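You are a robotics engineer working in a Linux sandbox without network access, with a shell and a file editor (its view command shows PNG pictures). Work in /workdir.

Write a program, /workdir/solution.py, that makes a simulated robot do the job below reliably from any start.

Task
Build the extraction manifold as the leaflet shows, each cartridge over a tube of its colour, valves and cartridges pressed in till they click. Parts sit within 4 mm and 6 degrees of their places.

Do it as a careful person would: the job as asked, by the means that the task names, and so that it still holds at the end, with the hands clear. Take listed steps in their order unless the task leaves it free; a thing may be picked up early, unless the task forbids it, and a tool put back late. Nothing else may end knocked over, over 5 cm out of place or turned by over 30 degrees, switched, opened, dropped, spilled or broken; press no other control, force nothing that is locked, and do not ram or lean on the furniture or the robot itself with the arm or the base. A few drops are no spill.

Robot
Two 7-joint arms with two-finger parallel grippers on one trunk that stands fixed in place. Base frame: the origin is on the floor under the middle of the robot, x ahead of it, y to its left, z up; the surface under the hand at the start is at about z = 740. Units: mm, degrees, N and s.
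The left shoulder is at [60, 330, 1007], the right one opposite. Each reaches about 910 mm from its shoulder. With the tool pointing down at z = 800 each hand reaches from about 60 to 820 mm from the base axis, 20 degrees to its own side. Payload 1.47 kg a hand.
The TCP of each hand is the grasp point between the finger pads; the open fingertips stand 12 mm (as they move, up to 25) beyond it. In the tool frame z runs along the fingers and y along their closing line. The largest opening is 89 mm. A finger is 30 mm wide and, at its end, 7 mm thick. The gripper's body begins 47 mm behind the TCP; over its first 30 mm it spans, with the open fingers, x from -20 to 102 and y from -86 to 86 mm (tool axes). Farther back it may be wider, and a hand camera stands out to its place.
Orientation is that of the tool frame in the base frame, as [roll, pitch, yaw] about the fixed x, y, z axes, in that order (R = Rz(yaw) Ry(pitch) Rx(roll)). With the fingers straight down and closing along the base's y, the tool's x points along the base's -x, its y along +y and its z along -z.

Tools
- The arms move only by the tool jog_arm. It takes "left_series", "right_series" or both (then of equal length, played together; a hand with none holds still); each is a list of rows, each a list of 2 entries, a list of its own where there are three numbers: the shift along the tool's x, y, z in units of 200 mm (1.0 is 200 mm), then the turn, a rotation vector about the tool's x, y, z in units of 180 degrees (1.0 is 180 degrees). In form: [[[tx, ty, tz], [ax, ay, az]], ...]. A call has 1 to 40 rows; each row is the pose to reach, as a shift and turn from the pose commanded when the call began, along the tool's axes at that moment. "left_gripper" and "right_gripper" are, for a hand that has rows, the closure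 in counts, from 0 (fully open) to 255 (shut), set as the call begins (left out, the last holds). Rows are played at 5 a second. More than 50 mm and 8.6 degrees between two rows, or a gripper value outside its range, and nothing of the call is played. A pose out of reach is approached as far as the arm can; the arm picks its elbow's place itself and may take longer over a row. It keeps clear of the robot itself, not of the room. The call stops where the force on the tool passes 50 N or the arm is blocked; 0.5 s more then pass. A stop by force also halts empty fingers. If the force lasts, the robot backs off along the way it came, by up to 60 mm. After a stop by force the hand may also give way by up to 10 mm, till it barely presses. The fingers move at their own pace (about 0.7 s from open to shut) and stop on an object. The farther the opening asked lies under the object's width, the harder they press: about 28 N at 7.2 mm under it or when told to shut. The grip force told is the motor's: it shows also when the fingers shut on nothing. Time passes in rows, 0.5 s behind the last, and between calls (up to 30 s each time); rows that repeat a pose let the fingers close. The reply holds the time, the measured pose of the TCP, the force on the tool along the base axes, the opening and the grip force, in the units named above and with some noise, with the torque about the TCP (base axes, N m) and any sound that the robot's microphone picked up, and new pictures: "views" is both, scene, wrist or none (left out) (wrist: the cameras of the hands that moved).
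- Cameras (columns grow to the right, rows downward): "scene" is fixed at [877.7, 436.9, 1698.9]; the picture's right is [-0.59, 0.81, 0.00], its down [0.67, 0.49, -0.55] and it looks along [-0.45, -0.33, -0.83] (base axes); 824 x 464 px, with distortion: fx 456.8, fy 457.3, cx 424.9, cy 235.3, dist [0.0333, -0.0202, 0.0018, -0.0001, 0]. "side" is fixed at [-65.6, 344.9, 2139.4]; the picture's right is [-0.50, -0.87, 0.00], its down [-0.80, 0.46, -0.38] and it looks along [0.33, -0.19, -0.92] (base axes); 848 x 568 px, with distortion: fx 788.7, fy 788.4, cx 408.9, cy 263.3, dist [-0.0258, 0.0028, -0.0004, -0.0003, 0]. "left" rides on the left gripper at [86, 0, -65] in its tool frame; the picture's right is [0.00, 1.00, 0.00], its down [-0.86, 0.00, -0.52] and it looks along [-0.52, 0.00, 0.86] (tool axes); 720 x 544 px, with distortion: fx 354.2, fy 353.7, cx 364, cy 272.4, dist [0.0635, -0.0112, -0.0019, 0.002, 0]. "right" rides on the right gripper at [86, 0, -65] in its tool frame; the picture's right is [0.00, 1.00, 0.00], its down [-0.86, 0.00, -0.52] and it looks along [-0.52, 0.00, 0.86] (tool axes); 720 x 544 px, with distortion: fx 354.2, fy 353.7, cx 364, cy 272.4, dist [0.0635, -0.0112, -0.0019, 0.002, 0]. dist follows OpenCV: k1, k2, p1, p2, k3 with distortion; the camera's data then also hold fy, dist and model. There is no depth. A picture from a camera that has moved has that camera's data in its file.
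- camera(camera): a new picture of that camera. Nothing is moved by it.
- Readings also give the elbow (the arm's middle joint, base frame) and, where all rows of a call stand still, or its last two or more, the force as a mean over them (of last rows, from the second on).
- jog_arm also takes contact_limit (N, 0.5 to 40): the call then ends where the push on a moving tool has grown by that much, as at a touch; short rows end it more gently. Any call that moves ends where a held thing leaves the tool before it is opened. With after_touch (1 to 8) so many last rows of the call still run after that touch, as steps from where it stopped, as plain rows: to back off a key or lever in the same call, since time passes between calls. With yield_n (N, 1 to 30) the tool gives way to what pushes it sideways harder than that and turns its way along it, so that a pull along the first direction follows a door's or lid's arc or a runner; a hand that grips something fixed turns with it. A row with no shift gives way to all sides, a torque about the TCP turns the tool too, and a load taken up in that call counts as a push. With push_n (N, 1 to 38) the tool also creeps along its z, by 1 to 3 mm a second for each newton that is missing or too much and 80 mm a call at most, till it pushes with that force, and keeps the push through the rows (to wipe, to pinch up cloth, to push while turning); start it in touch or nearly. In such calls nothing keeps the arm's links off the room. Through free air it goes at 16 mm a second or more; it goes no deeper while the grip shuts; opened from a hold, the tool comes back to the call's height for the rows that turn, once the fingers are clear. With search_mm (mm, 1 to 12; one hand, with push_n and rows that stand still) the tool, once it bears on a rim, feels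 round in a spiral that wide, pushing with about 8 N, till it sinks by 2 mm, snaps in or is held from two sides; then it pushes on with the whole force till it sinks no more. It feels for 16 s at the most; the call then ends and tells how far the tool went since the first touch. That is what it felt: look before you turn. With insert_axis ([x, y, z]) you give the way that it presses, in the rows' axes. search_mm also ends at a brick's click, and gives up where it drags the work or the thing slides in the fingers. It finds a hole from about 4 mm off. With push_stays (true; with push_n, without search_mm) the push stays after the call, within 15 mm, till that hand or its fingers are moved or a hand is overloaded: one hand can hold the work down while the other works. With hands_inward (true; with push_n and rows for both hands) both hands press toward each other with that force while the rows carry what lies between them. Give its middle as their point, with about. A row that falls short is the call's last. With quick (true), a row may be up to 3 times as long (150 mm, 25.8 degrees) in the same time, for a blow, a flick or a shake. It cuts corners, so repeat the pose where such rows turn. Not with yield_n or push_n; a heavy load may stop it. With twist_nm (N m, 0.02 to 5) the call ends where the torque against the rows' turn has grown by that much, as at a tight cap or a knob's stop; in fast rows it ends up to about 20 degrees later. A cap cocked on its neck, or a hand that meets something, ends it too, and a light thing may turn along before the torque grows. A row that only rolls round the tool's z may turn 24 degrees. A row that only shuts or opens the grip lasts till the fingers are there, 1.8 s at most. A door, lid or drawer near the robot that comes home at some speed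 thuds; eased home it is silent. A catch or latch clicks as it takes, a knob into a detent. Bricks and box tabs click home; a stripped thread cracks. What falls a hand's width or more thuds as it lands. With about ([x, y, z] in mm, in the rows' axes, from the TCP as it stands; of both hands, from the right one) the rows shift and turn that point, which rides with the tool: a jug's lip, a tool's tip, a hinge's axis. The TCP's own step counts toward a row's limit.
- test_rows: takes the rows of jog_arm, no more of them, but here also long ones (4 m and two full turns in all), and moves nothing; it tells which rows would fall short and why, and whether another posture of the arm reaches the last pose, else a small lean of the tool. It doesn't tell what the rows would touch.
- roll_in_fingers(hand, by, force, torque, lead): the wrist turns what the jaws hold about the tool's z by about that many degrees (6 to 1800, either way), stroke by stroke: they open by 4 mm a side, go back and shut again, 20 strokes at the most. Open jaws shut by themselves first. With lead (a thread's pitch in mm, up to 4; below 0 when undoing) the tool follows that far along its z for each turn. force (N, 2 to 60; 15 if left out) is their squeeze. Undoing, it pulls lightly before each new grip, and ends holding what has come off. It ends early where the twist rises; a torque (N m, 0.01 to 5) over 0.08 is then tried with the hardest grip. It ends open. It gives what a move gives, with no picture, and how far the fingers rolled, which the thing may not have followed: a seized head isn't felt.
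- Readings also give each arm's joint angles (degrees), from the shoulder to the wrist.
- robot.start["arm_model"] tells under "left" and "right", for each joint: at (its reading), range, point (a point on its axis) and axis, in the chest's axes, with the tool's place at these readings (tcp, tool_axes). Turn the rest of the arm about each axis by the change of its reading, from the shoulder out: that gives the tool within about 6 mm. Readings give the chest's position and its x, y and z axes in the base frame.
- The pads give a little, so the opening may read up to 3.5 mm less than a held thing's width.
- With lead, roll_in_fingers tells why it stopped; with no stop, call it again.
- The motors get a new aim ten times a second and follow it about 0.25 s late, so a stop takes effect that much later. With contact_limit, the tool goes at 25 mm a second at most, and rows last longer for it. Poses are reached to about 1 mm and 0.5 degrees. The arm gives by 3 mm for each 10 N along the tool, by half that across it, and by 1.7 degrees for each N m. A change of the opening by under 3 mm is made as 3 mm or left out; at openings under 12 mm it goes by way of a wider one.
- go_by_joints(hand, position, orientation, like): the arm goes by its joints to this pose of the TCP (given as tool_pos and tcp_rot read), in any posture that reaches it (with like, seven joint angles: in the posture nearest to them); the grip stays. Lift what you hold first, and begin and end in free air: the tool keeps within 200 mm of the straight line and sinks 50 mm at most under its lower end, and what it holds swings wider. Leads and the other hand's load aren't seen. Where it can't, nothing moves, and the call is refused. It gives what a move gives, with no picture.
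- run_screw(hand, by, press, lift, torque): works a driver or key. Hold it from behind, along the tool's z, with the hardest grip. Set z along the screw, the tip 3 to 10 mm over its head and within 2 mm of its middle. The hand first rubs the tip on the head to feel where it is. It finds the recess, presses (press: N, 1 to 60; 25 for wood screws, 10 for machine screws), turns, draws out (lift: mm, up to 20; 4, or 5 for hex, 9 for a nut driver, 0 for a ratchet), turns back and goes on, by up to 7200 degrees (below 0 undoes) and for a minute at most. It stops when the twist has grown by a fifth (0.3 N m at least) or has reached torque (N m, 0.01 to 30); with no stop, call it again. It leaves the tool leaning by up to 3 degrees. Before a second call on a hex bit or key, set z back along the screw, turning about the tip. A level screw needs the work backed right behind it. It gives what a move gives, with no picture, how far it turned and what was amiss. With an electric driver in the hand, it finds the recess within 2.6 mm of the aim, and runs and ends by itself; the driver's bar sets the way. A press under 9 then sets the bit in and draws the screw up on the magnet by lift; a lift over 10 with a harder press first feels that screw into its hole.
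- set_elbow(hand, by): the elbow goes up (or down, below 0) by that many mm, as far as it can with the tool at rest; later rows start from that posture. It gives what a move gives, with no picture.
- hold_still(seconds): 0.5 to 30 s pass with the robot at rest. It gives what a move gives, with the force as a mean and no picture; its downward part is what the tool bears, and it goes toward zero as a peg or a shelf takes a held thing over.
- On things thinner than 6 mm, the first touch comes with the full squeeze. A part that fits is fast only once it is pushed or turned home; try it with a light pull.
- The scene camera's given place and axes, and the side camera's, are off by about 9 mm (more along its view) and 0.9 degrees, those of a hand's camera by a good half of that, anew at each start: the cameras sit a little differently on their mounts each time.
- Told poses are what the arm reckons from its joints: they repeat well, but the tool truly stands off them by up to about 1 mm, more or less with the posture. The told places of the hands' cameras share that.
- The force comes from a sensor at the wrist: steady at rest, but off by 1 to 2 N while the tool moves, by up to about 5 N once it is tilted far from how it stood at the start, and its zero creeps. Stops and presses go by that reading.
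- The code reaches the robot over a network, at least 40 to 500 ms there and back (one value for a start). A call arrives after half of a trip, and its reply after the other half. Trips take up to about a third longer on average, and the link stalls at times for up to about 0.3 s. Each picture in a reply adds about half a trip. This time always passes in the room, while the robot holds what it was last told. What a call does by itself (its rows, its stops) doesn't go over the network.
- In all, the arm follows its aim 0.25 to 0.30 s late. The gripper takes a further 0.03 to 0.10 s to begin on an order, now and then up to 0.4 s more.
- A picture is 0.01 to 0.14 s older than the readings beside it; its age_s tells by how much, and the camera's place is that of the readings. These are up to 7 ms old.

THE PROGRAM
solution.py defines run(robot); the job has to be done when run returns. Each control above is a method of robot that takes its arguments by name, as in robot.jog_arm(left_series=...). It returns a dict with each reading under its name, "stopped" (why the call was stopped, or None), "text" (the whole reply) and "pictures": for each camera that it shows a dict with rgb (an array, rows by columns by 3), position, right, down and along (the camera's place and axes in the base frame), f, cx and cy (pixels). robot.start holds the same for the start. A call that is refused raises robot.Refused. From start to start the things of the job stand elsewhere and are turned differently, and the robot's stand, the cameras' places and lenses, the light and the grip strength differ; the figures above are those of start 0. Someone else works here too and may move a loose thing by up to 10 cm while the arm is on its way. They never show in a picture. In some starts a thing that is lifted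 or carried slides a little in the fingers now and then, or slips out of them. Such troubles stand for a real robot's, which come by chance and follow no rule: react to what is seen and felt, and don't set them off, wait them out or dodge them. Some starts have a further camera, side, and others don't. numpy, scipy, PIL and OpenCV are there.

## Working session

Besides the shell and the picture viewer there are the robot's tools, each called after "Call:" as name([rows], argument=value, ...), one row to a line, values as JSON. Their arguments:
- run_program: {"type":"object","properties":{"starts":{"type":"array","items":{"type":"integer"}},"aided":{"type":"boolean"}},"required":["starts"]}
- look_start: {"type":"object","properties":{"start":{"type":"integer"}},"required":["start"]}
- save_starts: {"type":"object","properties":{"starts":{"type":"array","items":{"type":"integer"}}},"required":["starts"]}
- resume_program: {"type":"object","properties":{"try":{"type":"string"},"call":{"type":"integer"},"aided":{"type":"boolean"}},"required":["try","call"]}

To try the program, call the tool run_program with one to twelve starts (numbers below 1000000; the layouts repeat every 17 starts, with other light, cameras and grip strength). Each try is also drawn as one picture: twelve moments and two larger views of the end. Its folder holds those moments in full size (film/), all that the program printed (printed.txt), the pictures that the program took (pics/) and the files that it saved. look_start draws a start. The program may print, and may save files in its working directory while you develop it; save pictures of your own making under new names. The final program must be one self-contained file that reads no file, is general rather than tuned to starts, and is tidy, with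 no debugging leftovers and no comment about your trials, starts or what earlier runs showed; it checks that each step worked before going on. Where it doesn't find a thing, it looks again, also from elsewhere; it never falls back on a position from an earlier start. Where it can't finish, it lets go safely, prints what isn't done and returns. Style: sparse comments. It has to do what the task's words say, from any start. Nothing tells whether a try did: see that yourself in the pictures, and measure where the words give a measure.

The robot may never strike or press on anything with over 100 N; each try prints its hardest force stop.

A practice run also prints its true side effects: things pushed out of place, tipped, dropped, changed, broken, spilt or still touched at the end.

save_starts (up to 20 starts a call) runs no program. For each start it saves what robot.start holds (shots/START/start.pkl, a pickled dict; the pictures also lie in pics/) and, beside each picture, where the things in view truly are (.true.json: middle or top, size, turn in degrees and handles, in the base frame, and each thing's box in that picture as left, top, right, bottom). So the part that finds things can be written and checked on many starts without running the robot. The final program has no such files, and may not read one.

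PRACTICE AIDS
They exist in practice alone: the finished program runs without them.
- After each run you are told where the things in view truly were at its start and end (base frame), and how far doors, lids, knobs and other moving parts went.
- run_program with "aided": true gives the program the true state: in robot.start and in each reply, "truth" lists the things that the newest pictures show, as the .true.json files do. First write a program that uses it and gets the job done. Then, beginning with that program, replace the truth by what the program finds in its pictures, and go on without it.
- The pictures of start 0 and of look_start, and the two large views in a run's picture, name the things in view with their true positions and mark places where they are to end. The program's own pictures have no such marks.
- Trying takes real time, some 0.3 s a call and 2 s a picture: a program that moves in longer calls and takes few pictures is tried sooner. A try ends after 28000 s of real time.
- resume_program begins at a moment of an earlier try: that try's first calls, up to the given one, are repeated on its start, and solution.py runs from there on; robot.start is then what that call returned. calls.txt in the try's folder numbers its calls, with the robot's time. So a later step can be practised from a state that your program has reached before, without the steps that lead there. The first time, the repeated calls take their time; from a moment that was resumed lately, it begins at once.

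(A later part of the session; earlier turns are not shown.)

Call:
run_program(starts=[125,126,127,128,129,130,131,133,134,135,141,150], aided=true)

```text
start 125: the program ran to its end; ended at 2002 s after 948 calls; force stops 0; side effects: none; picture: runs/038_start125/film.png
truly, at the start (base frame, mm): manifold tank middle [473.0, 214.0, 796.0], turned 89.0 degrees; collection rack middle [643.0, 420.0, 788.0], turned -155.0 degrees; manifold lid middle [442.0, 441.0, 770.0], turned 159.0 degrees; red collection tube middle [670.0, -93.0, 787.0], turned 96.0 degrees; yellow collection tube middle [657.0, 26.0, 787.0], turned 96.0 degrees; blue collection tube middle [679.0, -173.0, 787.0], turned 96.0 degrees; red collection tube middle [661.0, -14.0, 787.0], turned 96.0 degrees; yellow collection tube middle [674.0, -133.0, 787.0], turned 96.0 degrees; blue collection tube middle [665.0, -54.0, 787.0], turned 96.0 degrees; slip valve middle [337.0, 275.0, 748.0], turned -43.0 degrees; slip valve middle [685.0, -290.0, 748.0], turned -64.0 degrees; slip valve middle [349.0, 209.0, 748.0], turned 43.0 degrees; slip valve middle [362.0, -190.0, 748.0], turned 139.0 degrees; slip valve middle [356.0, -137.0, 745.0], turned 113.0 degrees; slip valve middle [587.0, -260.0, 745.0], turned 1.0 degrees; red sorbent cartridge middle [709.0, 262.0, 749.0], turned 79.0 degrees
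truly, at the end (base frame, mm): manifold tank middle [473.0, 214.0, 796.0], turned 89.0 degrees; collection rack middle [457.0, 214.0, 799.0], turned -90.0 degrees; manifold lid middle [459.0, 215.0, 858.0], turned 89.0 degrees; red collection tube middle [481.0, 167.0, 797.0], turned 100.0 degrees; yellow collection tube middle [433.0, 214.0, 797.0], turned 123.0 degrees; blue collection tube middle [481.0, 259.0, 797.0], turned 165.0 degrees; red collection tube middle [433.0, 168.0, 797.0], turned -24.0 degrees; yellow collection tube middle [481.0, 214.0, 797.0], turned 133.0 degrees; blue collection tube middle [434.0, 259.0, 797.0], turned -82.0 degrees; slip valve middle [438.0, 215.0, 874.0], turned 90.0 degrees; slip valve middle [438.0, 169.0, 875.0], turned 90.0 degrees; slip valve middle [486.0, 215.0, 874.0], turned 90.0 degrees; slip valve middle [439.0, 261.0, 875.0], turned 91.0 degrees; slip valve middle [486.0, 169.0, 874.0], turned 89.0 degrees; slip valve middle [487.0, 261.0, 875.0], turned 90.0 degrees; red sorbent cartridge middle [435.0, 169.0, 921.0], turned 54.0 degrees
Setback: the right hand did not get hold of the valve
calls 948 real 2139 cpu 198

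start 126: the program ran to its end; ended at 2059 s after 866 calls; force stops 1, the hardest at 50 N; side effects: none; picture: runs/038_start126/film.png
truly, at the start (base frame, mm): manifold tank middle [559.0, 179.0, 796.0], turned 159.0 degrees; collection rack middle [694.0, 443.0, 788.0], turned 87.0 degrees; manifold lid middle [476.0, 469.0, 770.0], turned 35.0 degrees; red collection tube middle [640.0, -104.0, 787.0], turned 94.0 degrees; yellow collection tube middle [631.0, 15.0, 787.0], turned 94.0 degrees; blue collection tube middle [646.0, -184.0, 787.0], turned 94.0 degrees; red collection tube middle [634.0, -25.0, 787.0], turned 94.0 degrees; yellow collection tube middle [643.0, -144.0, 787.0], turned 94.0 degrees; blue collection tube middle [637.0, -64.0, 787.0], turned 94.0 degrees; slip valve middle [464.0, 312.0, 748.0], turned -29.0 degrees; slip valve middle [754.0, 70.0, 748.0], turned 79.0 degrees; slip valve middle [486.0, 21.0, 748.0], turned 133.0 degrees; slip valve middle [417.0, 231.0, 748.0], turned 132.0 degrees; slip valve middle [478.0, -152.0, 745.0], turned 168.0 degrees; slip valve middle [368.0, -211.0, 748.0], turned -4.0 degrees; red sorbent cartridge middle [434.0, -286.0, 749.0], turned 3.0 degrees
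truly, at the end (base frame, mm): manifold tank middle [559.0, 179.0, 796.0], turned 159.0 degrees; collection rack middle [553.0, 167.0, 799.0], turned 159.0 degrees; manifold lid middle [555.0, 165.0, 858.0], turned 159.0 degrees; red collection tube middle [604.0, 173.0, 797.0], turned 173.0 degrees; yellow collection tube middle [544.0, 145.0, 797.0], turned 14.0 degrees; blue collection tube middle [519.0, 206.0, 797.0], turned -125.0 degrees; red collection tube middle [588.0, 128.0, 797.0], turned 47.0 degrees; yellow collection tube middle [562.0, 189.0, 797.0], turned -155.0 degrees; blue collection tube middle [501.0, 161.0, 797.0], turned -11.0 degrees; slip valve middle [591.0, 130.0, 875.0], turned 159.0 degrees; slip valve middle [608.0, 175.0, 875.0], turned 159.0 degrees; slip valve middle [565.0, 192.0, 875.0], turned 159.0 degrees; slip valve middle [548.0, 146.0, 875.0], turned 159.0 degrees; slip valve middle [522.0, 208.0, 875.0], turned 160.0 degrees; slip valve middle [505.0, 163.0, 875.0], turned 159.0 degrees; red sorbent cartridge middle [522.0, -370.0, 748.0], turned -80.0 degrees
Setback: the left hand cannot reach the valve
Setback: the left hand cannot reach the red cartridge
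Setback: the left hand cannot reach the red cartridge
Setback: the left hand cannot reach the red cartridge
Setback: the left hand cannot reach the red cartridge
Setback: the left hand cannot reach the red cartridge
Setback: the left hand cannot reach the red cartridge
Not done: the red cartridge is not put in
Not done: the yellow cartridge is not put in
Not done: the blue cartridge is not put in
Not done: the red cartridge is not put in
Not done: the yellow cartridge is not put in
Not done: the blue cartridge is not put in
calls 866 real 2064 cpu 248

start 127: the program ran to its end; ended at 2221 s after 1028 calls; force stops 1, the hardest at 50 N; side effects: none; picture: runs/038_start127/film.png
truly, at the start (base frame, mm): manifold tank middle [504.0, 180.0, 796.0], turned 59.0 degrees; collection rack middle [690.0, 405.0, 788.0], turned -177.0 degrees; manifold lid middle [466.0, 417.0, 770.0], turned 72.0 degrees; red collection tube middle [649.0, -153.0, 787.0], turned 92.0 degrees; yellow collection tube middle [645.0, -33.0, 787.0], turned 92.0 degrees; blue collection tube middle [652.0, -233.0, 787.0], turned 92.0 degrees; red collection tube middle [646.0, -73.0, 787.0], turned 92.0 degrees; yellow collection tube middle [650.0, -193.0, 787.0], turned 92.0 degrees; blue collection tube middle [648.0, -113.0, 787.0], turned 92.0 degrees; slip valve middle [357.0, 31.0, 745.0], turned 80.0 degrees; slip valve middle [479.0, 6.0, 748.0], turned -170.0 degrees; slip valve middle [429.0, 33.0, 745.0], turned -16.0 degrees; slip valve middle [391.0, -159.0, 745.0], turned 179.0 degrees; slip valve middle [365.0, 105.0, 748.0], turned 22.0 degrees; slip valve middle [528.0, -324.0, 748.0], turned -113.0 degrees; red sorbent cartridge middle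 [436.0, -360.0, 749.0], turned 138.0 degrees
truly, at the end (base frame, mm): manifold tank middle [504.0, 180.0, 796.0], turned 59.0 degrees; collection rack middle [491.0, 187.0, 799.0], turned -121.0 degrees; manifold lid middle [492.0, 187.0, 858.0], turned 60.0 degrees; red collection tube middle [487.0, 135.0, 797.0], turned 71.0 degrees; yellow collection tube middle [470.0, 198.0, 797.0], turned 93.0 degrees; blue collection tube middle [535.0, 213.0, 797.0], turned 135.0 degrees; red collection tube middle [446.0, 160.0, 797.0], turned 96.0 degrees; yellow collection tube middle [512.0, 174.0, 797.0], turned 103.0 degrees; blue collection tube middle [494.0, 238.0, 797.0], turned -141.0 degrees; slip valve middle [474.0, 197.0, 874.0], turned 62.0 degrees; slip valve middle [515.0, 173.0, 874.0], turned 60.0 degrees; slip valve middle [492.0, 133.0, 874.0], turned 60.0 degrees; slip valve middle [539.0, 212.0, 874.0], turned 60.0 degrees; slip valve middle [497.0, 237.0, 874.0], turned 60.0 degrees; slip valve middle [451.0, 158.0, 875.0], turned 59.0 degrees; red sorbent cartridge middle [448.0, 159.0, 921.0], turned -31.0 degrees
Setback: the left hand did not get hold of the rack
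Setback: the left hand cannot reach the blue cartridge
calls 1028 real 2356 cpu 211

start 128: the program ran to its end; ended at 1978 s after 968 calls; force stops 1, the hardest at 50 N; side effects: none; picture: runs/038_start128/film.png
truly, at the start (base frame, mm): manifold tank middle [370.0, 257.0, 796.0], turned -169.0 degrees; collection rack middle [557.0, 351.0, 788.0], turned -78.0 degrees; manifold lid middle [451.0, 573.0, 770.0], turned 113.0 degrees; red collection tube middle [555.0, -60.0, 787.0], turned 90.0 degrees; yellow collection tube middle [555.0, 60.0, 787.0], turned 90.0 degrees; blue collection tube middle [555.0, -140.0, 787.0], turned 90.0 degrees; red collection tube middle [555.0, 20.0, 787.0], turned 90.0 degrees; yellow collection tube middle [555.0, -100.0, 787.0], turned 90.0 degrees; blue collection tube middle [555.0, -20.0, 787.0], turned 90.0 degrees; slip valve middle [579.0, 181.0, 745.0], turned 44.0 degrees; slip valve middle [251.0, -95.0, 745.0], turned 23.0 degrees; slip valve middle [677.0, 42.0, 748.0], turned -80.0 degrees; slip valve middle [289.0, -246.0, 748.0], turned 95.0 degrees; slip valve middle [391.0, -105.0, 745.0], turned -84.0 degrees; slip valve middle [258.0, -159.0, 745.0], turned 149.0 degrees; red sorbent cartridge middle [661.0, -12.0, 749.0], turned 40.0 degrees
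truly, at the end (base frame, mm): manifold tank middle [370.0, 257.0, 796.0], turned -169.0 degrees; collection rack middle [374.0, 244.0, 799.0], turned -169.0 degrees; manifold lid middle [374.0, 244.0, 858.0], turned 11.0 degrees; red collection tube middle [415.0, 276.0, 797.0], turned 80.0 degrees; yellow collection tube middle [379.0, 221.0, 797.0], turned 40.0 degrees; blue collection tube middle [324.0, 259.0, 797.0], turned 85.0 degrees; red collection tube middle [424.0, 230.0, 797.0], turned 73.0 degrees; yellow collection tube middle [369.0, 268.0, 797.0], turned 52.0 degrees; blue collection tube middle [333.0, 211.0, 797.0], turned 78.0 degrees; slip valve middle [378.0, 224.0, 874.0], turned -169.0 degrees; slip valve middle [333.0, 215.0, 874.0], turned -169.0 degrees; slip valve middle [369.0, 271.0, 874.0], turned -168.0 degrees; slip valve middle [423.0, 233.0, 874.0], turned -168.0 degrees; slip valve middle [324.0, 261.0, 875.0], turned -168.0 degrees; slip valve middle [414.0, 280.0, 874.0], turned -169.0 degrees; red sorbent cartridge middle [424.0, 229.0, 921.0], turned -79.0 degrees
Setback: the left hand did not get hold of the lid
calls 968 real 2134 cpu 180

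start 129: the program ran to its end; ended at 2326 s after 1031 calls; force stops 3, the hardest at 50 N; side effects: none; picture: runs/038_start129/film.png
truly, at the start (base frame, mm): manifold tank middle [556.0, 219.0, 796.0], turned -49.0 degrees; collection rack middle [552.0, 473.0, 788.0], turned 124.0 degrees; manifold lid middle [375.0, 466.0, 770.0], turned -95.0 degrees; red collection tube middle [605.0, -60.0, 787.0], turned 90.0 degrees; yellow collection tube middle [605.0, 60.0, 787.0], turned 90.0 degrees; blue collection tube middle [605.0, -140.0, 787.0], turned 90.0 degrees; red collection tube middle [605.0, 20.0, 787.0], turned 90.0 degrees; yellow collection tube middle [605.0, -100.0, 787.0], turned 90.0 degrees; blue collection tube middle [605.0, -20.0, 787.0], turned 90.0 degrees; slip valve middle [670.0, -22.0, 745.0], turned 148.0 degrees; slip valve middle [325.0, 100.0, 745.0], turned 23.0 degrees; slip valve middle [549.0, -48.0, 748.0], turned -72.0 degrees; slip valve middle [652.0, -243.0, 748.0], turned -103.0 degrees; slip valve middle [385.0, 215.0, 745.0], turned 105.0 degrees; slip valve middle [446.0, -215.0, 745.0], turned 26.0 degrees; red sorbent cartridge middle [291.0, -59.0, 748.0], turned -124.0 degrees
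truly, at the end (base frame, mm): manifold tank middle [556.0, 219.0, 796.0], turned -49.0 degrees; collection rack middle [568.0, 228.0, 799.0], turned 131.0 degrees; manifold lid middle [568.0, 228.0, 858.0], turned -49.0 degrees; red collection tube middle [520.0, 246.0, 797.0], turned 137.0 degrees; yellow collection tube middle [586.0, 243.0, 797.0], turned 157.0 degrees; blue collection tube middle [580.0, 177.0, 797.0], turned 52.0 degrees; red collection tube middle [556.0, 278.0, 797.0], turned 131.0 degrees; yellow collection tube middle [550.0, 211.0, 797.0], turned 170.0 degrees; blue collection tube middle [617.0, 208.0, 797.0], turned 134.0 degrees; slip valve middle [614.0, 207.0, 874.0], turned -48.0 degrees; slip valve middle [517.0, 245.0, 874.0], turned -49.0 degrees; slip valve middle [547.0, 210.0, 874.0], turned -48.0 degrees; slip valve middle [553.0, 277.0, 874.0], turned -49.0 degrees; slip valve middle [584.0, 242.0, 874.0], turned -48.0 degrees; slip valve middle [578.0, 176.0, 874.0], turned -49.0 degrees; red sorbent cartridge middle [556.0, 279.0, 921.0], turned 55.0 degrees
Setback: the right hand did not get hold of the blue cartridge
calls 1031 real 2472 cpu 174

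start 130: the program ran to its end; ended at 2316 s after 1079 calls; force stops 1, the hardest at 50 N; side effects: none; picture: runs/038_start130/film.png
truly, at the start (base frame, mm): manifold tank middle [550.0, 290.0, 796.0], turned -91.0 degrees; collection rack middle [554.0, 528.0, 788.0], turned 113.0 degrees; manifold lid middle [354.0, 533.0, 770.0], turned -42.0 degrees; red collection tube middle [586.0, 40.0, 787.0], turned 91.0 degrees; yellow collection tube middle [585.0, 160.0, 787.0], turned 91.0 degrees; blue collection tube middle [587.0, -40.0, 787.0], turned 91.0 degrees; red collection tube middle [585.0, 120.0, 787.0], turned 91.0 degrees; yellow collection tube middle [586.0, 0.0, 787.0], turned 91.0 degrees; blue collection tube middle [586.0, 80.0, 787.0], turned 91.0 degrees; slip valve middle [385.0, 3.0, 748.0], turned 135.0 degrees; slip valve middle [380.0, 367.0, 748.0], turned -69.0 degrees; slip valve middle [258.0, -71.0, 745.0], turned 97.0 degrees; slip valve middle [409.0, 188.0, 748.0], turned 90.0 degrees; slip valve middle [306.0, 209.0, 745.0], turned 28.0 degrees; slip valve middle [537.0, -171.0, 748.0], turned 125.0 degrees; red sorbent cartridge middle [399.0, 273.0, 749.0], turned -107.0 degrees
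truly, at the end (base frame, mm): manifold tank middle [550.0, 290.0, 796.0], turned -91.0 degrees; collection rack middle [565.0, 289.0, 799.0], turned 90.0 degrees; manifold lid middle [565.0, 290.0, 858.0], turned -90.0 degrees; red collection tube middle [542.0, 335.0, 797.0], turned 119.0 degrees; yellow collection tube middle [589.0, 289.0, 797.0], turned 106.0 degrees; blue collection tube middle [542.0, 243.0, 797.0], turned 126.0 degrees; red collection tube middle [590.0, 335.0, 797.0], turned 112.0 degrees; yellow collection tube middle [541.0, 289.0, 797.0], turned 127.0 degrees; blue collection tube middle [589.0, 243.0, 797.0], turned 115.0 degrees; slip valve middle [537.0, 245.0, 874.0], turned -90.0 degrees; slip valve middle [538.0, 337.0, 874.0], turned -90.0 degrees; slip valve middle [537.0, 291.0, 874.0], turned -90.0 degrees; slip valve middle [585.0, 244.0, 874.0], turned -91.0 degrees; slip valve middle [585.0, 290.0, 875.0], turned -90.0 degrees; slip valve middle [586.0, 336.0, 874.0], turned -90.0 degrees; red sorbent cartridge middle [541.0, 337.0, 921.0], turned 0.0 degrees
Setback: the valve slipped out of the left hand
calls 1079 real 2467 cpu 199

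start 131: the program ran to its end; ended at 2057 s after 985 calls; force stops 2, the hardest at 50 N; side effects: none; picture: runs/038_start131/film.png
truly, at the start (base frame, mm): manifold tank middle [568.0, 94.0, 796.0], turned 10.0 degrees; collection rack middle [595.0, 345.0, 788.0], turned -99.0 degrees; manifold lid middle [427.0, 382.0, 770.0], turned -80.0 degrees; red collection tube middle [655.0, -210.0, 787.0], turned 90.0 degrees; yellow collection tube middle [655.0, -90.0, 787.0], turned 90.0 degrees; blue collection tube middle [655.0, -290.0, 787.0], turned 90.0 degrees; red collection tube middle [655.0, -130.0, 787.0], turned 90.0 degrees; yellow collection tube middle [655.0, -250.0, 787.0], turned 90.0 degrees; blue collection tube middle [655.0, -170.0, 787.0], turned 90.0 degrees; slip valve middle [443.0, 35.0, 745.0], turned -19.0 degrees; slip valve middle [388.0, -381.0, 748.0], turned 146.0 degrees; slip valve middle [473.0, -34.0, 745.0], turned 148.0 degrees; slip valve middle [374.0, -274.0, 745.0], turned 107.0 degrees; slip valve middle [475.0, -322.0, 745.0], turned 71.0 degrees; slip valve middle [609.0, -369.0, 748.0], turned 116.0 degrees; red sorbent cartridge middle [796.0, -325.0, 749.0], turned 120.0 degrees
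truly, at the end (base frame, mm): manifold tank middle [568.0, 94.0, 796.0], turned 10.0 degrees; collection rack middle [566.0, 108.0, 799.0], turned -169.0 degrees; manifold lid middle [567.0, 108.0, 858.0], turned -170.0 degrees; red collection tube middle [525.0, 76.0, 797.0], turned 23.0 degrees; yellow collection tube middle [561.0, 132.0, 797.0], turned 46.0 degrees; blue collection tube middle [616.0, 93.0, 797.0], turned 116.0 degrees; red collection tube middle [516.0, 124.0, 797.0], turned -102.0 degrees; yellow collection tube middle [570.0, 85.0, 797.0], turned 55.0 degrees; blue collection tube middle [607.0, 140.0, 797.0], turned 171.0 degrees; slip valve middle [563.0, 128.0, 874.0], turned 10.0 degrees; slip valve middle [518.0, 119.0, 874.0], turned 10.0 degrees; slip valve middle [526.0, 72.0, 875.0], turned 10.0 degrees; slip valve middle [572.0, 80.0, 874.0], turned 10.0 degrees; slip valve middle [617.0, 89.0, 874.0], turned 10.0 degrees; slip valve middle [608.0, 136.0, 874.0], turned 11.0 degrees; red sorbent cartridge middle [526.0, 75.0, 921.0], turned -94.0 degrees
calls 985 real 2286 cpu 184

start 133: the program ran to its end; ended at 2564 s after 1124 calls; force stops 0; side effects: none; picture: runs/038_start133/film.png
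truly, at the start (base frame, mm): manifold tank middle [550.0, 202.0, 796.0], turned 2.0 degrees; collection rack middle [616.0, 462.0, 788.0], turned -146.0 degrees; manifold lid middle [429.0, 441.0, 770.0], turned 74.0 degrees; red collection tube middle [655.0, -110.0, 787.0], turned 90.0 degrees; yellow collection tube middle [655.0, 10.0, 787.0], turned 90.0 degrees; blue collection tube middle [655.0, -190.0, 787.0], turned 90.0 degrees; red collection tube middle [655.0, -30.0, 787.0], turned 90.0 degrees; yellow collection tube middle [655.0, -150.0, 787.0], turned 90.0 degrees; blue collection tube middle [655.0, -70.0, 787.0], turned 90.0 degrees; slip valve middle [357.0, 48.0, 745.0], turned 117.0 degrees; slip valve middle [366.0, 208.0, 748.0], turned -60.0 degrees; slip valve middle [356.0, -82.0, 748.0], turned 145.0 degrees; slip valve middle [392.0, 97.0, 745.0], turned 130.0 degrees; slip valve middle [483.0, -154.0, 745.0], turned 120.0 degrees; slip valve middle [730.0, -168.0, 748.0], turned -4.0 degrees; red sorbent cartridge middle [710.0, -11.0, 754.0], turned 7.0 degrees
truly, at the end (base frame, mm): manifold tank middle [550.0, 202.0, 796.0], turned 2.0 degrees; collection rack middle [550.0, 217.0, 799.0], turned -178.0 degrees; manifold lid middle [551.0, 216.0, 858.0], turned 2.0 degrees; red collection tube middle [505.0, 192.0, 797.0], turned 10.0 degrees; yellow collection tube middle [549.0, 241.0, 797.0], turned 30.0 degrees; blue collection tube middle [596.0, 194.0, 797.0], turned 74.0 degrees; red collection tube middle [503.0, 239.0, 797.0], turned -114.0 degrees; yellow collection tube middle [551.0, 193.0, 797.0], turned 42.0 degrees; blue collection tube middle [596.0, 242.0, 797.0], turned 167.0 degrees; slip valve middle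 [506.0, 187.0, 874.0], turned 2.0 degrees; slip valve middle [504.0, 235.0, 874.0], turned 1.0 degrees; slip valve middle [550.0, 236.0, 874.0], turned 1.0 degrees; slip valve middle [552.0, 188.0, 874.0], turned 2.0 degrees; slip valve middle [598.0, 190.0, 874.0], turned 2.0 degrees; slip valve middle [596.0, 238.0, 874.0], turned 2.0 degrees; red sorbent cartridge middle [506.0, 190.0, 921.0], turned -13.0 degrees
Setback: the left arm found no free way
Setback: the red cartridge slipped out of the left hand
Setback: the right hand does not hold the yellow cartridge as it should
calls 1124 real 2670 cpu 240

start 134: the program ran to its end; ended at 2196 s after 1040 calls; force stops 0; side effects: none; picture: runs/038_start134/film.png
truly, at the start (base frame, mm): manifold tank middle [524.0, 216.0, 796.0], turned -101.0 degrees; collection rack middle [568.0, 465.0, 788.0], turned 109.0 degrees; manifold lid middle [385.0, 479.0, 770.0], turned -86.0 degrees; red collection tube middle [605.0, -60.0, 787.0], turned 90.0 degrees; yellow collection tube middle [605.0, 60.0, 787.0], turned 90.0 degrees; blue collection tube middle [605.0, -140.0, 787.0], turned 90.0 degrees; red collection tube middle [605.0, 20.0, 787.0], turned 90.0 degrees; yellow collection tube middle [605.0, -100.0, 787.0], turned 90.0 degrees; blue collection tube middle [605.0, -20.0, 787.0], turned 90.0 degrees; slip valve middle [396.0, 248.0, 748.0], turned -66.0 degrees; slip valve middle [674.0, 262.0, 745.0], turned -109.0 degrees; slip valve middle [434.0, -44.0, 748.0], turned 146.0 degrees; slip valve middle [365.0, 187.0, 745.0], turned -25.0 degrees; slip valve middle [300.0, -76.0, 745.0], turned -15.0 degrees; slip valve middle [307.0, -182.0, 748.0], turned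 104.0 degrees; red sorbent cartridge middle [365.0, 133.0, 749.0], turned 52.0 degrees
truly, at the end (base frame, mm): manifold tank middle [524.0, 216.0, 796.0], turned -101.0 degrees; collection rack middle [540.0, 212.0, 799.0], turned 79.0 degrees; manifold lid middle [540.0, 213.0, 858.0], turned -102.0 degrees; red collection tube middle [525.0, 262.0, 797.0], turned 115.0 degrees; yellow collection tube middle [563.0, 208.0, 797.0], turned 106.0 degrees; blue collection tube middle [508.0, 171.0, 797.0], turned -30.0 degrees; red collection tube middle [572.0, 253.0, 797.0], turned 108.0 degrees; yellow collection tube middle [516.0, 216.0, 797.0], turned 117.0 degrees; blue collection tube middle [554.0, 162.0, 797.0], turned 112.0 degrees; slip valve middle [560.0, 209.0, 874.0], turned -104.0 degrees; slip valve middle [569.0, 254.0, 874.0], turned -102.0 degrees; slip valve middle [504.0, 174.0, 874.0], turned -101.0 degrees; slip valve middle [522.0, 264.0, 874.0], turned -101.0 degrees; slip valve middle [513.0, 219.0, 874.0], turned -101.0 degrees; slip valve middle [551.0, 164.0, 874.0], turned -102.0 degrees; red sorbent cartridge middle [526.0, 263.0, 921.0], turned -11.0 degrees
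calls 1040 real 2373 cpu 205

start 135: the program ran to its end; ended at 2137 s after 981 calls; force stops 2, the hardest at 50 N; side effects: none; picture: runs/038_start135/film.png
truly, at the start (base frame, mm): manifold tank middle [444.0, 159.0, 796.0], turned -148.0 degrees; collection rack middle [589.0, 347.0, 788.0], turned -171.0 degrees; manifold lid middle [389.0, 454.0, 770.0], turned -46.0 degrees; red collection tube middle [605.0, -160.0, 787.0], turned 90.0 degrees; yellow collection tube middle [605.0, -40.0, 787.0], turned 90.0 degrees; blue collection tube middle [605.0, -240.0, 787.0], turned 90.0 degrees; red collection tube middle [605.0, -80.0, 787.0], turned 90.0 degrees; yellow collection tube middle [605.0, -200.0, 787.0], turned 90.0 degrees; blue collection tube middle [605.0, -120.0, 787.0], turned 90.0 degrees; slip valve middle [317.0, -10.0, 745.0], turned 54.0 degrees; slip valve middle [307.0, -187.0, 745.0], turned 144.0 degrees; slip valve middle [654.0, 138.0, 748.0], turned -18.0 degrees; slip valve middle [409.0, 17.0, 748.0], turned -151.0 degrees; slip valve middle [510.0, 15.0, 748.0], turned -149.0 degrees; slip valve middle [429.0, -172.0, 745.0], turned 157.0 degrees; red sorbent cartridge middle [643.0, 49.0, 749.0], turned 45.0 degrees
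truly, at the end (base frame, mm): manifold tank middle [444.0, 160.0, 796.0], turned -148.0 degrees; collection rack middle [451.0, 147.0, 799.0], turned -148.0 degrees; manifold lid middle [452.0, 146.0, 858.0], turned -148.0 degrees; red collection tube middle [477.0, 192.0, 797.0], turned -165.0 degrees; yellow collection tube middle [463.0, 127.0, 797.0], turned 66.0 degrees; blue collection tube middle [400.0, 143.0, 797.0], turned -41.0 degrees; red collection tube middle [503.0, 151.0, 797.0], turned 99.0 degrees; yellow collection tube middle [438.0, 168.0, 797.0], turned 77.0 degrees; blue collection tube middle [425.0, 102.0, 797.0], turned 42.0 degrees; slip valve middle [424.0, 105.0, 875.0], turned -148.0 degrees; slip valve middle [463.0, 129.0, 875.0], turned -148.0 degrees; slip valve middle [502.0, 153.0, 875.0], turned -148.0 degrees; slip valve middle [477.0, 194.0, 874.0], turned -148.0 degrees; slip valve middle [438.0, 170.0, 874.0], turned -147.0 degrees; slip valve middle [399.0, 145.0, 874.0], turned -149.0 degrees; red sorbent cartridge middle [479.0, 191.0, 921.0], turned -53.0 degrees
Setback: the left hand did not get hold of the lid
calls 981 real 2275 cpu 205

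start 141: the program ran to its end; ended at 2075 s after 1004 calls; force stops 0; side effects: none; picture: runs/038_start141/film.png
truly, at the start (base frame, mm): manifold tank middle [487.0, 300.0, 796.0], turned -104.0 degrees; collection rack middle [643.0, 509.0, 788.0], turned 105.0 degrees; manifold lid middle [466.0, 553.0, 770.0], turned 100.0 degrees; red collection tube middle [697.0, -13.0, 787.0], turned 97.0 degrees; yellow collection tube middle [682.0, 106.0, 787.0], turned 97.0 degrees; blue collection tube middle [706.0, -92.0, 787.0], turned 97.0 degrees; red collection tube middle [687.0, 67.0, 787.0], turned 97.0 degrees; yellow collection tube middle [701.0, -53.0, 787.0], turned 97.0 degrees; blue collection tube middle [692.0, 27.0, 787.0], turned 97.0 degrees; slip valve middle [719.0, 354.0, 748.0], turned -162.0 degrees; slip valve middle [351.0, -87.0, 745.0], turned 61.0 degrees; slip valve middle [683.0, 204.0, 745.0], turned 125.0 degrees; slip valve middle [440.0, 169.0, 745.0], turned -18.0 degrees; slip valve middle [477.0, -101.0, 746.0], turned 6.0 degrees; slip valve middle [479.0, 41.0, 748.0], turned 165.0 degrees; red sorbent cartridge middle [606.0, 109.0, 749.0], turned 85.0 degrees
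truly, at the end (base frame, mm): manifold tank middle [487.0, 300.0, 796.0], turned -104.0 degrees; collection rack middle [502.0, 297.0, 799.0], turned 76.0 degrees; manifold lid middle [502.0, 297.0, 858.0], turned 77.0 degrees; red collection tube middle [490.0, 347.0, 797.0], turned -129.0 degrees; yellow collection tube middle [526.0, 291.0, 797.0], turned 102.0 degrees; blue collection tube middle [468.0, 259.0, 797.0], turned -4.0 degrees; red collection tube middle [536.0, 336.0, 797.0], turned 105.0 degrees; yellow collection tube middle [478.0, 304.0, 797.0], turned 114.0 degrees; blue collection tube middle [514.0, 247.0, 797.0], turned 79.0 degrees; slip valve middle [532.0, 337.0, 874.0], turned -104.0 degrees; slip valve middle [522.0, 292.0, 874.0], turned -103.0 degrees; slip valve middle [486.0, 348.0, 874.0], turned -101.0 degrees; slip valve middle [511.0, 247.0, 874.0], turned -105.0 degrees; slip valve middle [475.0, 303.0, 874.0], turned -105.0 degrees; slip valve middle [465.0, 258.0, 875.0], turned -104.0 degrees; red sorbent cartridge middle [536.0, 336.0, 921.0], turned 5.0 degrees
calls 1004 real 2187 cpu 184

start 150: the program ran to its end; ended at 2130 s after 986 calls; force stops 0; side effects: none; picture: runs/038_start150/film.png
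truly, at the start (base frame, mm): manifold tank middle [550.0, 202.0, 796.0], turned 2.0 degrees; collection rack middle [616.0, 462.0, 788.0], turned -146.0 degrees; manifold lid middle [429.0, 441.0, 770.0], turned 74.0 degrees; red collection tube middle [655.0, -110.0, 787.0], turned 90.0 degrees; yellow collection tube middle [655.0, 10.0, 787.0], turned 90.0 degrees; blue collection tube middle [655.0, -190.0, 787.0], turned 90.0 degrees; red collection tube middle [655.0, -30.0, 787.0], turned 90.0 degrees; yellow collection tube middle [655.0, -150.0, 787.0], turned 90.0 degrees; blue collection tube middle [655.0, -70.0, 787.0], turned 90.0 degrees; slip valve middle [357.0, 48.0, 745.0], turned 117.0 degrees; slip valve middle [366.0, 207.0, 748.0], turned -60.0 degrees; slip valve middle [356.0, -82.0, 748.0], turned 145.0 degrees; slip valve middle [393.0, 97.0, 745.0], turned 130.0 degrees; slip valve middle [483.0, -154.0, 745.0], turned 120.0 degrees; slip valve middle [730.0, -168.0, 748.0], turned -4.0 degrees; red sorbent cartridge middle [710.0, -12.0, 754.0], turned 7.0 degrees
truly, at the end (base frame, mm): manifold tank middle [550.0, 202.0, 796.0], turned 2.0 degrees; collection rack middle [551.0, 218.0, 799.0], turned -178.0 degrees; manifold lid middle [551.0, 216.0, 858.0], turned 2.0 degrees; red collection tube middle [506.0, 193.0, 797.0], turned 10.0 degrees; yellow collection tube middle [550.0, 243.0, 797.0], turned 33.0 degrees; blue collection tube middle [598.0, 196.0, 797.0], turned 104.0 degrees; red collection tube middle [504.0, 241.0, 797.0], turned 123.0 degrees; yellow collection tube middle [553.0, 195.0, 797.0], turned 41.0 degrees; blue collection tube middle [597.0, 244.0, 797.0], turned 156.0 degrees; slip valve middle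 [506.0, 187.0, 874.0], turned 1.0 degrees; slip valve middle [504.0, 235.0, 874.0], turned 2.0 degrees; slip valve middle [550.0, 237.0, 874.0], turned 2.0 degrees; slip valve middle [552.0, 189.0, 874.0], turned 4.0 degrees; slip valve middle [598.0, 190.0, 874.0], turned 1.0 degrees; slip valve middle [596.0, 239.0, 874.0], turned 2.0 degrees; red sorbent cartridge middle [506.0, 191.0, 921.0], turned -104.0 degrees
Setback: the red cartridge slipped out of the right hand
calls 986 real 2320 cpu 192
```

```bash
cd /workdir && grep -n "cannot reach" -B9 runs/038_start126/log.txt | grep -v "# state" | cut -c1-230 | sed -n 1,45p; echo; grep -n "cannot reach" -B9 runs/038_start127/log.txt | cut -c1-230; grep -h "hand_over>travel r" runs/038_start126/log.txt | awk '{print $4,$5,$6,$7}' | sort | uniq -c | sort -rn | head
```

```text
704-546 fetch>pick>grip r [ 628.2 -300.6  768.4] F [-0.9  0.   2.6] w 15.1   stops so far: 1, the hardest at 50 N stopped in row 2 (right hand): the force on the tool passed its limit 
705-547 fetch>pick>grip r [ 628.2 -300.6  768.4] F [-0.8  0.   3. ] w 15.1   stops so far: 1, the hardest at 50 N
706-548 fetch>pick>rise r [ 627.6 -300.3  910.6] F [-0.2  0.6 -0.4] w 15.1   stops so far: 1, the hardest at 50 N
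707-549 fetch>hand_over>travel r [ 614.2 -330.3  940.6] F [-0.2  0.2  0.3] w 15.1   stops so far: 1, the hardest at 50 N
708-550 fetch>hand_over>travel l [ 617.8 -255.   984.7] F [-0.2  0.3 -0.6] w 18.4   stops so far: 1, the hardest at 50 N
709-551 fetch>hand_over>look l [ 617.9 -254.9  984.2] F [-0.2  0.1 -0.7] w 88.8 PIC  stops so far: 1, the hardest at 50 N
710-552 fetch>hand_over>travel l [ 618.1 -254.1  984.7] F [-0.4  0.2 -0.5] w 88.8   stops so far: 1, the hardest at 50 N
711-553 fetch>hand_over>look l [ 618.  -254.4  984.5] F [-0.3  0.2 -0.7] w 88.8 PIC  stops so far: 1, the hardest at 50 N
712-  # measure_offered valve [ 612.6 -305.1  935. ] ax [-0.01, -0.7, -0.71] x [-0.85, 0.37, -0.36] TRUE err [-0.4 -0.1  2. ] yaw -131.0 tilt 45 sup 0.81/151 shift [ 2.6  2.2 -1.7] roll 121 tilt [-0.5  0.5]
713:>>> Setback: the left hand cannot reach the valve
--
827-642 pick>descend>feel>jog r [ 442.5 -286.3  766.9] F [0.2 1.3 0.9] w 32.4   stops so far: 1, the hardest at 50 N
828-643 fetch>pick>grip r [ 442.2 -286.2  767.1] F [0.  1.  0.7] w 15.6   stops so far: 1, the hardest at 50 N
829-644 fetch>pick>rise r [ 441.1 -286.1  910.7] F [-0.1  1.  -0.1] w 15.6   stops so far: 1, the hardest at 50 N
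830-645 fetch>hand_over>travel r [ 613.8 -350.   940. ] F [-0.2  1.2  0.7] w 15.6   stops so far: 1, the hardest at 50 N
831-646 fetch>hand_over>travel l [ 615.1 -265.2 1000.9] F [-0.1  0.6 -0.1] w 88.0   stops so far: 1, the hardest at 50 N
832-647 fetch>hand_over>look l [ 614.1 -266.  1000.9] F [ 0.   0.8 -0.3] w 88.0 PIC  stops so far: 1, the hardest at 50 N
833-648 fetch>hand_over>travel l [ 614.  -266.1 1000.7] F [ 0.1  0.7 -0.8] w 88.0   stops so far: 1, the hardest at 50 N
834-649 fetch>hand_over>look l [ 614.3 -265.9 1000.3] F [-0.2  0.7 -0.5] w 88.0 PIC  stops so far: 1, the hardest at 50 N
835-  # measure_offered red cartridge [ 613.8 -330.2  935. ] ax [-0.0, -0.68, -0.73] x [0.0, -0.73, 0.68] TRUE err [-0.2  0.8  1. ] yaw -91.0 tilt 43 sup 0.92/180 shift [ 0.9  0.4 -0.1] roll -0 tilt [-1.8 -0. ]
836:>>> Setback: the left hand cannot reach the red cartridge
--
877-684 pick>descend>feel>jog r [ 531.4 -372.   766.9] F [0.  0.9 0.8] w 31.6   stops so far: 1, the hardest at 50 N
878-685 fetch>pick>grip r [ 531.4 -372.   767. ] F [0.  0.9 0.7] w 14.8   stops so far: 1, the hardest at 50 N
879-686 fetch>pick>rise r [ 530.1 -371.6  910.8] F [0.  1.5 0.3] w 14.8   stops so far: 1, the hardest at 50 N
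880-687 fetch>hand_over>travel r [ 613.8 -330.2  940. ] F [-0.3  0.7  0.4] w 14.8   stops so far: 1, the hardest at 50 N
881-688 fetch>hand_over>travel l [ 614.9 -245.4 1000.6] F [-0.3  0.8 -0.4] w 88.0   stops so far: 1, the hardest at 50 N
882-689 fetch>hand_over>look l [ 613.8 -245.7 1000.7] F [-0.1  0.8 -0.2] w 88.0 PIC  stops so far: 1, the hardest at 50 N
883-690 fetch>hand_over>travel l [ 614.1 -245.9 1000.7] F [-0.3  0.5 -0.4] w 88.0   stops so far: 1, the hardest at 50 N
884-691 fetch>hand_over>look l [ 614. -246. 1001.] F [-0.3  0.5 -0.2] w 88.0 PIC  stops so far: 1, the hardest at 50 N
885-  # measure_offered red cartridge [ 614.  -310.2  934.8] ax [-0.01, -0.68, -0.73] x [0.0, -0.73, 0.68] TRUE err [-0.   0.8  0.8] yaw -111.0 tilt 43 sup 0.93/177 shift [ 0.6 -0.2  0.4] roll -0 tilt [-2.1  0. ]
886:>>> Setback: the left hand cannot reach the red cartridge
--
927-726 pick>descend>feel>jog r [ 531.4 -370.1  766.6] F [0.2 0.6 0.7] w 31.6   stops so far: 1, the hardest at 50 N
928-727 fetch>pick>grip r [ 531.4 -370.1  766.6] F [0.2 0.5 0.7] w 15.1   stops so far: 1, the hardest at 50 N
929-728 fetch>pick>rise r [ 530.3 -369.4  910.3] F [0.  0.6 0.5] w 15.1   stops so far: 1, the hardest at 50 N
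930-729 fetch>hand_over>travel r [ 614.5 -330.   940.8] F [-0.4  0.5  0.7] w 15.1   stops so far: 1, the hardest at 50 N
931-730 fetch>hand_over>travel l [ 615.2 -244.9 1001.5] F [-0.3  0.8 -0.6] w 88.0   stops so far: 1, the hardest at 50 N
932-731 fetch>hand_over>look l [ 613.9 -245.5 1001. ] F [-0.4  0.8 -0.5] w 88.0 PIC  stops so far: 1, the hardest at 50 N
933-732 fetch>hand_over>travel l [ 614.  -245.3 1002.3] F [-0.6  0.7 -0.7] w 88.0   stops so far: 1, the hardest at 50 N
934-733 fetch>hand_over>look l [ 614.  -245.2 1001.8] F [-0.3  0.5 -0.6] w 88.0 PIC  stops so far: 1, the hardest at 50 N
935-  # measure_offered red cartridge [ 614.1 -310.4  936.2] ax [-0.0, -0.69, -0.73] x [0.0, -0.73, 0.69] TRUE err [0.1 0.6 2.2] yaw -109.0 tilt 43 sup 0.92/178 shift [0.9 0.3 0.4] roll -0 tilt [-1.7  0.3]
936:>>> Setback: the left hand cannot reach the red cartridge
--
977-768 pick>descend>feel>jog r [ 531.3 -368.7  766.5] F [-0.2  1.   0.7] w 32.4   stops so far: 1, the hardest at 50 N

986-765 fetch>pick>grip r [ 699.1 -322.7  766.6] F [-0.6 -0.5 -0.2] w 15.1   stops so far: 1, the hardest at 50 N
987-766 fetch>pick>rise r [ 698.9 -322.6  910.4] F [-0.1 -0.2 -0.6] w 14.8   stops so far: 1, the hardest at 50 N
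988-767 fetch>hand_over>travel r [ 698.7 -322.5  950.5] F [ 0.2 -0.3 -0.3] w 14.8   stops so far: 1, the hardest at 50 N
989-768 fetch>hand_over>travel r [ 614.8 -350.   940.4] F [ 0.2 -0.1 -0.6] w 14.8   stops so far: 1, the hardest at 50 N
990-769 fetch>hand_over>travel l [ 614.1 -265.8 1001. ] F [ 1.   0.6 -0.9] w 27.3   stops so far: 1, the hardest at 50 N
991-770 fetch>hand_over>look l [ 614.2 -265.7 1001.2] F [ 0.7  0.8 -0.7] w 87.9 PIC  stops so far: 1, the hardest at 50 N
992-771 fetch>hand_over>travel l [ 614.9 -265.4 1001.3] F [ 0.7  0.8 -0.8] w 87.9   stops so far: 1, the hardest at 50 N
993-772 fetch>hand_over>look l [ 614.9 -265.6 1001.8] F [ 0.7  0.6 -0.8] w 87.9 PIC  stops so far: 1, the hardest at 50 N
994-  # measure_offered blue cartridge [ 614.5 -330.1  936.6] ax [0.0, -0.68, -0.73] x [0.0, -0.73, 0.68] sup 0.95/175 shift [ 0.9  0.1 -0.2] roll -0 tilt [-2.1 -0. ]
995:>>> Setback: the left hand cannot reach the blue cartridge
      1 [424.9 238.8 950.8] F
      1 [ 614.6 -330. 940.
      1 [ 614.5 -330. 940.8]
      1 [ 614.3 -330.5 939.9]
      1 [ 614.2 -330.3 940.6]
      1 [ 614.2 -329.7 940.6]
      1 [ 614.1 -330.5 940.4]
      1 [ 614.1 -330.2 940.4]
      1 [ 614.1 -329.5 940.5]
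      1 [ 614. -330.1 940.4]
```

```bash
cd /workdir && grep -n "no free way" -B8 runs/038_start133/log.txt | cut -c1-230; echo; grep -n "did not get hold" -B12 runs/038_start12[5789]/log.txt runs/038_start135/log.txt | grep -v "pick>descend" | cut -c10-230
```

```text
1015-797 fetch>hand_over>park>travel r [ 329.6 -540.5 1090.1] F [-1.1 -0.6  0.7] w 38.7  
1016-798 plug_in>gauge>travel l [714.6 307.7 969.3] F [ 0.1 -0.7 -0.8] w 19.2  
1017-799 plug_in>gauge>jog l [715.6 310.2 850. ] F [ 0.2 -0.5 -1.1] w 19.2  
1018-800 plug_in>gauge>feel>jog l [714.8 310.  826.3] F [ 0.  -0.6 -0.4] w 19.2  touch
1019-801 plug_in>gauge l [714.7 310.9 851. ] F [ 0.  -0.6 -0.7] w 19.2  
1020-802 plug_in>gauge>look l [714.7 310.9 851.1] F [ 0.1 -0.7 -0.7] w 19.2 PIC 
1021-  # measure_held red cartridge [714.8 313.2 801.9] ax [-0.0, -0.01, -1.0] x [0.03, -1.0, 0.01] TRUE err [-0.2  2.2 -0.1] yaw -73.0 tilt 0 sup 0.74/122 tipshift [-1.4 -0.1 -0. ] roll -0.0 tilt [0.9 0.1]
1022-803 line_up>aim>travel>rise l [714.3 310.9 970.2] F [ 0.  -0.9 -0.7] w 19.2  
1023:>>> Setback: the left arm found no free way

start125/log.txt-443-  # grasp_for valve right final True open 32 yaw -180 lean 0 room 10.0
start125/log.txt-444-344 fetch>inspect_rod>views_of>travel r [ 454.2 -291.   925.9] F [0.8 0.2 0.1] w 20.8  
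start125/log.txt-445-345 fetch>inspect_rod>views_of>look r [ 454.1 -291.   925.8] F [0.5 0.1 0.3] w 88.4 PIC 
start125/log.txt-446-346 fetch>inspect_rod>views_of>travel r [ 577.7 -278.2  908.7] F [0.6 0.5 0.5] w 88.4  
start125/log.txt-447-347 fetch>inspect_rod>views_of>look r [ 577.5 -278.4  909.3] F [ 0.4  0.2 -0.2] w 88.4 PIC 
start125/log.txt-448-  # inspect_rod valve [ 493.8 -289.7  749.7] ax [0.78, -0.62, 0.0] x [-0.16, -0.2, 0.97] TRUE err [0.8 0.3 0.7] yaw 51.0 tilt 90 sup 0.89/200
start125/log.txt-449-  # grasp_for valve right final True open 28 yaw -180 lean 0 room 10.0
start125/log.txt-450-348 fetch>pick>travel r [ 504.2 -297.4  908.8] F [0.1 0.4 0.4] w 88.4  
start125/log.txt-451-349 fetch>pick>jog r [ 504.5 -296.9  876. ] F [0.6 0.3 0.2] w 28.4  
start125/log.txt-454-352 fetch>pick>grip r [ 504.4 -296.4  766.6] F [ 0.1  0.2 -0.1] w 0.0  
start125/log.txt:455:>>> Setback: the right hand did not get hold of the valve

start127/log.txt-48-45 put_plate>inspect>views_of>look l [ 583.8  156.2 1030.3] F [0.3 0.1 0.2] w 88.7 PIC 
start127/log.txt-49-  # find_again tank [504.4 179.1 796.4] yaw 59.5 TRUE err [ 0.4 -0.9  0.4] yaw 59.0 tilt 0 sup 0.92/342 moved [ 0.3 -0.3  0.1]
start127/log.txt-50-46 put_plate>inspect>views_of>travel l [651.7 399.4 997.2] F [ 0.3 -0.1  0.1] w 88.7  
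start127/log.txt-51-47 put_plate>inspect>views_of>look l [651.7 399.5 997.2] F [ 0.4  0.  -0.2] w 88.7 PIC 
start127/log.txt-52-48 put_plate>inspect>views_of>travel l [524.8 385.1 968.3] F [0.5 0.1 0. ] w 88.7  
start127/log.txt-53-49 put_plate>inspect>views_of>look l [524.8 385.  968.5] F [0.4 0.3 0.3] w 88.7 PIC 
start127/log.txt-54-  # find_again rack [690.6 404.4 789.5] yaw 3.5 TRUE err [ 0.6 -0.6  1.5] yaw -177.0 tilt 0 sup 0.89/312 moved [ 0.  -0.2  1. ]
start127/log.txt-55-50 put_plate>pick>travel l [690.8 404.4 907.3] F [0.4 0.2 0. ] w 88.7  
start127/log.txt-56-51 put_plate>pick>jog l [690.5 404.4 908.1] F [0.4 0.1 0.1] w 44.4  
start127/log.txt-59-54 put_plate>pick>grip l [690.5 404.3 829.6] F [0.3 0.1 0. ] w 0.0  
start127/log.txt:60:>>> Setback: the left hand did not get hold of the rack

start128/log.txt-262-199 put_plate>inspect>views_of>look l [ 467.3  216.1 1030.5] F [-0.1  0.7 -0.3] w 88.3 PIC 
start128/log.txt-263-  # find_again tank [370.7 257.3 796.6] yaw -168.7 TRUE err [0.7 0.3 0.6] yaw -169.0 tilt 0 sup 0.92/202 moved [0.3 0.2 0.1]
start128/log.txt-264-200 put_plate>inspect>views_of>travel l [417.5 551.  977.5] F [-0.7  0.4 -0.2] w 88.3  
start128/log.txt-265-201 put_plate>inspect>views_of>look l [417.8 550.5 977.6] F [-0.2  0.2  0. ] w 88.3 PIC 
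start128/log.txt-266-202 put_plate>inspect>views_of>travel l [534.6 623.2 956.8] F [ 0.   0.7 -0.4] w 88.3  
start128/log.txt-267-203 put_plate>inspect>views_of>look l [534.4 623.1 956.7] F [ 0.   0.4 -0.3] w 88.3 PIC 
start128/log.txt-268-  # find_again lid [452.2 572.9 771.3] yaw -66.8 TRUE err [ 1.2 -0.1  1.3] yaw 113.0 tilt 0 sup 1.00/332 moved [0.2 1.1 0.7]
start128/log.txt-269-204 put_plate>pick>travel l [451.9 572.6 907.8] F [-0.4  0.5 -0.3] w 88.3  
start128/log.txt-270-205 put_plate>pick>jog l [452.7 573.4 907.9] F [-0.4  0.5 -0.2] w 43.9  
start128/log.txt-273-208 put_plate>pick>grip l [452.1 573.  809. ] F [-0.2  0.6 -0.3] w 0.0  
start128/log.txt:274:>>> Setback: the left hand did not get hold of the lid

start129/log.txt-913-718 fetch>inspect_rod>views_of>travel r [ 383.3 -210.8  931.5] F [-0.5  0.6 -0.6] w 40.0   stops so far: 3, the hardest at 50 N
start129/log.txt-914-719 fetch>inspect_rod>views_of>look r [ 383.5 -211.2  931.1] F [-0.5  0.4 -0.6] w 89.0 PIC  stops so far: 3, the hardest at 50 N
start129/log.txt-915-720 fetch>inspect_rod>views_of>travel r [ 369.  -241.3  931. ] F [-0.4  0.6 -0.8] w 89.0   stops so far: 3, the hardest at 50 N
start129/log.txt-916-721 fetch>inspect_rod>views_of>look r [ 369.1 -241.4  931. ] F [-0.2  0.4 -1.1] w 89.0 PIC  stops so far: 3, the hardest at 50 N
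start129/log.txt-917-  # find_again valve stand [384.5 -40.3 740.6] yaw -89.9 sup 0.89/240 moved [-0.3 -0.8  0.2]
start129/log.txt-918-  # inspect_rod blue cartridge [ 361.7 -220.5  749.1] ax [0.95, -0.31, -0.03] x [0.03, -0.01, 1.0] sup 0.97/277
start129/log.txt-919-  # grasp_for blue cartridge right final True open 32 yaw -180 lean 0 room 10.0
start129/log.txt-920-722 fetch>pick>travel r [ 372.1 -223.7  908.6] F [-0.7  0.8 -1. ] w 89.0   stops so far: 3, the hardest at 50 N
start129/log.txt-921-723 fetch>pick>jog r [ 372.3 -224.3  876.8] F [-0.4  0.7 -0.9] w 32.3   stops so far: 3, the hardest at 50 N
start129/log.txt-924-726 fetch>pick>grip r [ 372.  -223.8  767.6] F [-0.4  0.6 -0.7] w 0.0   stops so far: 3, the hardest at 50 N
start129/log.txt:925:>>> Setback: the right hand did not get hold of the blue cartridge

start135/log.txt-264-201 put_plate>inspect>views_of>look l [ 539.1  105.3 1031.1] F [-0.4 -0.4  0.5] w 88.3 PIC 
start135/log.txt-265-  # find_again tank [443.2 159.3 796.6] yaw -148.0 TRUE err [-0.8 -0.7  0.6] yaw -148.0 tilt 0 sup 0.94/202 moved [-0.2 -0.3 -0.5]
start135/log.txt-266-202 put_plate>inspect>views_of>travel l [350.2 440.  976.8] F [-0.3  0.3  1. ] w 88.3  
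start135/log.txt-267-203 put_plate>inspect>views_of>look l [350.5 439.6 976.9] F [-0.2  0.3  1. ] w 88.3 PIC 
start135/log.txt-268-204 put_plate>inspect>views_of>travel l [479.5 487.5 956.2] F [-0.8 -0.7 -0.1] w 88.3  
start135/log.txt-269-205 put_plate>inspect>views_of>look l [479.  487.5 956. ] F [-0.4 -0.4  0.1] w 88.3 PIC 
start135/log.txt-270-  # find_again lid [388.7 454.4 771.4] yaw -45.3 TRUE err [-0.3  0.4  1.4] yaw -46.0 tilt 0 sup 1.00/336 moved [1.1 0.7 1.2]
start135/log.txt-271-206 put_plate>pick>travel l [388.7 454.  907.9] F [-0.4 -0.1  0.4] w 88.3  
start135/log.txt-272-207 put_plate>pick>jog l [388.5 455.  908. ] F [-0.1 -0.2  0.2] w 43.5  
start135/log.txt-275-210 put_plate>pick>grip l [388.8 454.7 808.9] F [-0.5 -0.3  0.4] w 0.0  
start135/log.txt:276:>>> Setback: the left hand did not get hold of the lid
```

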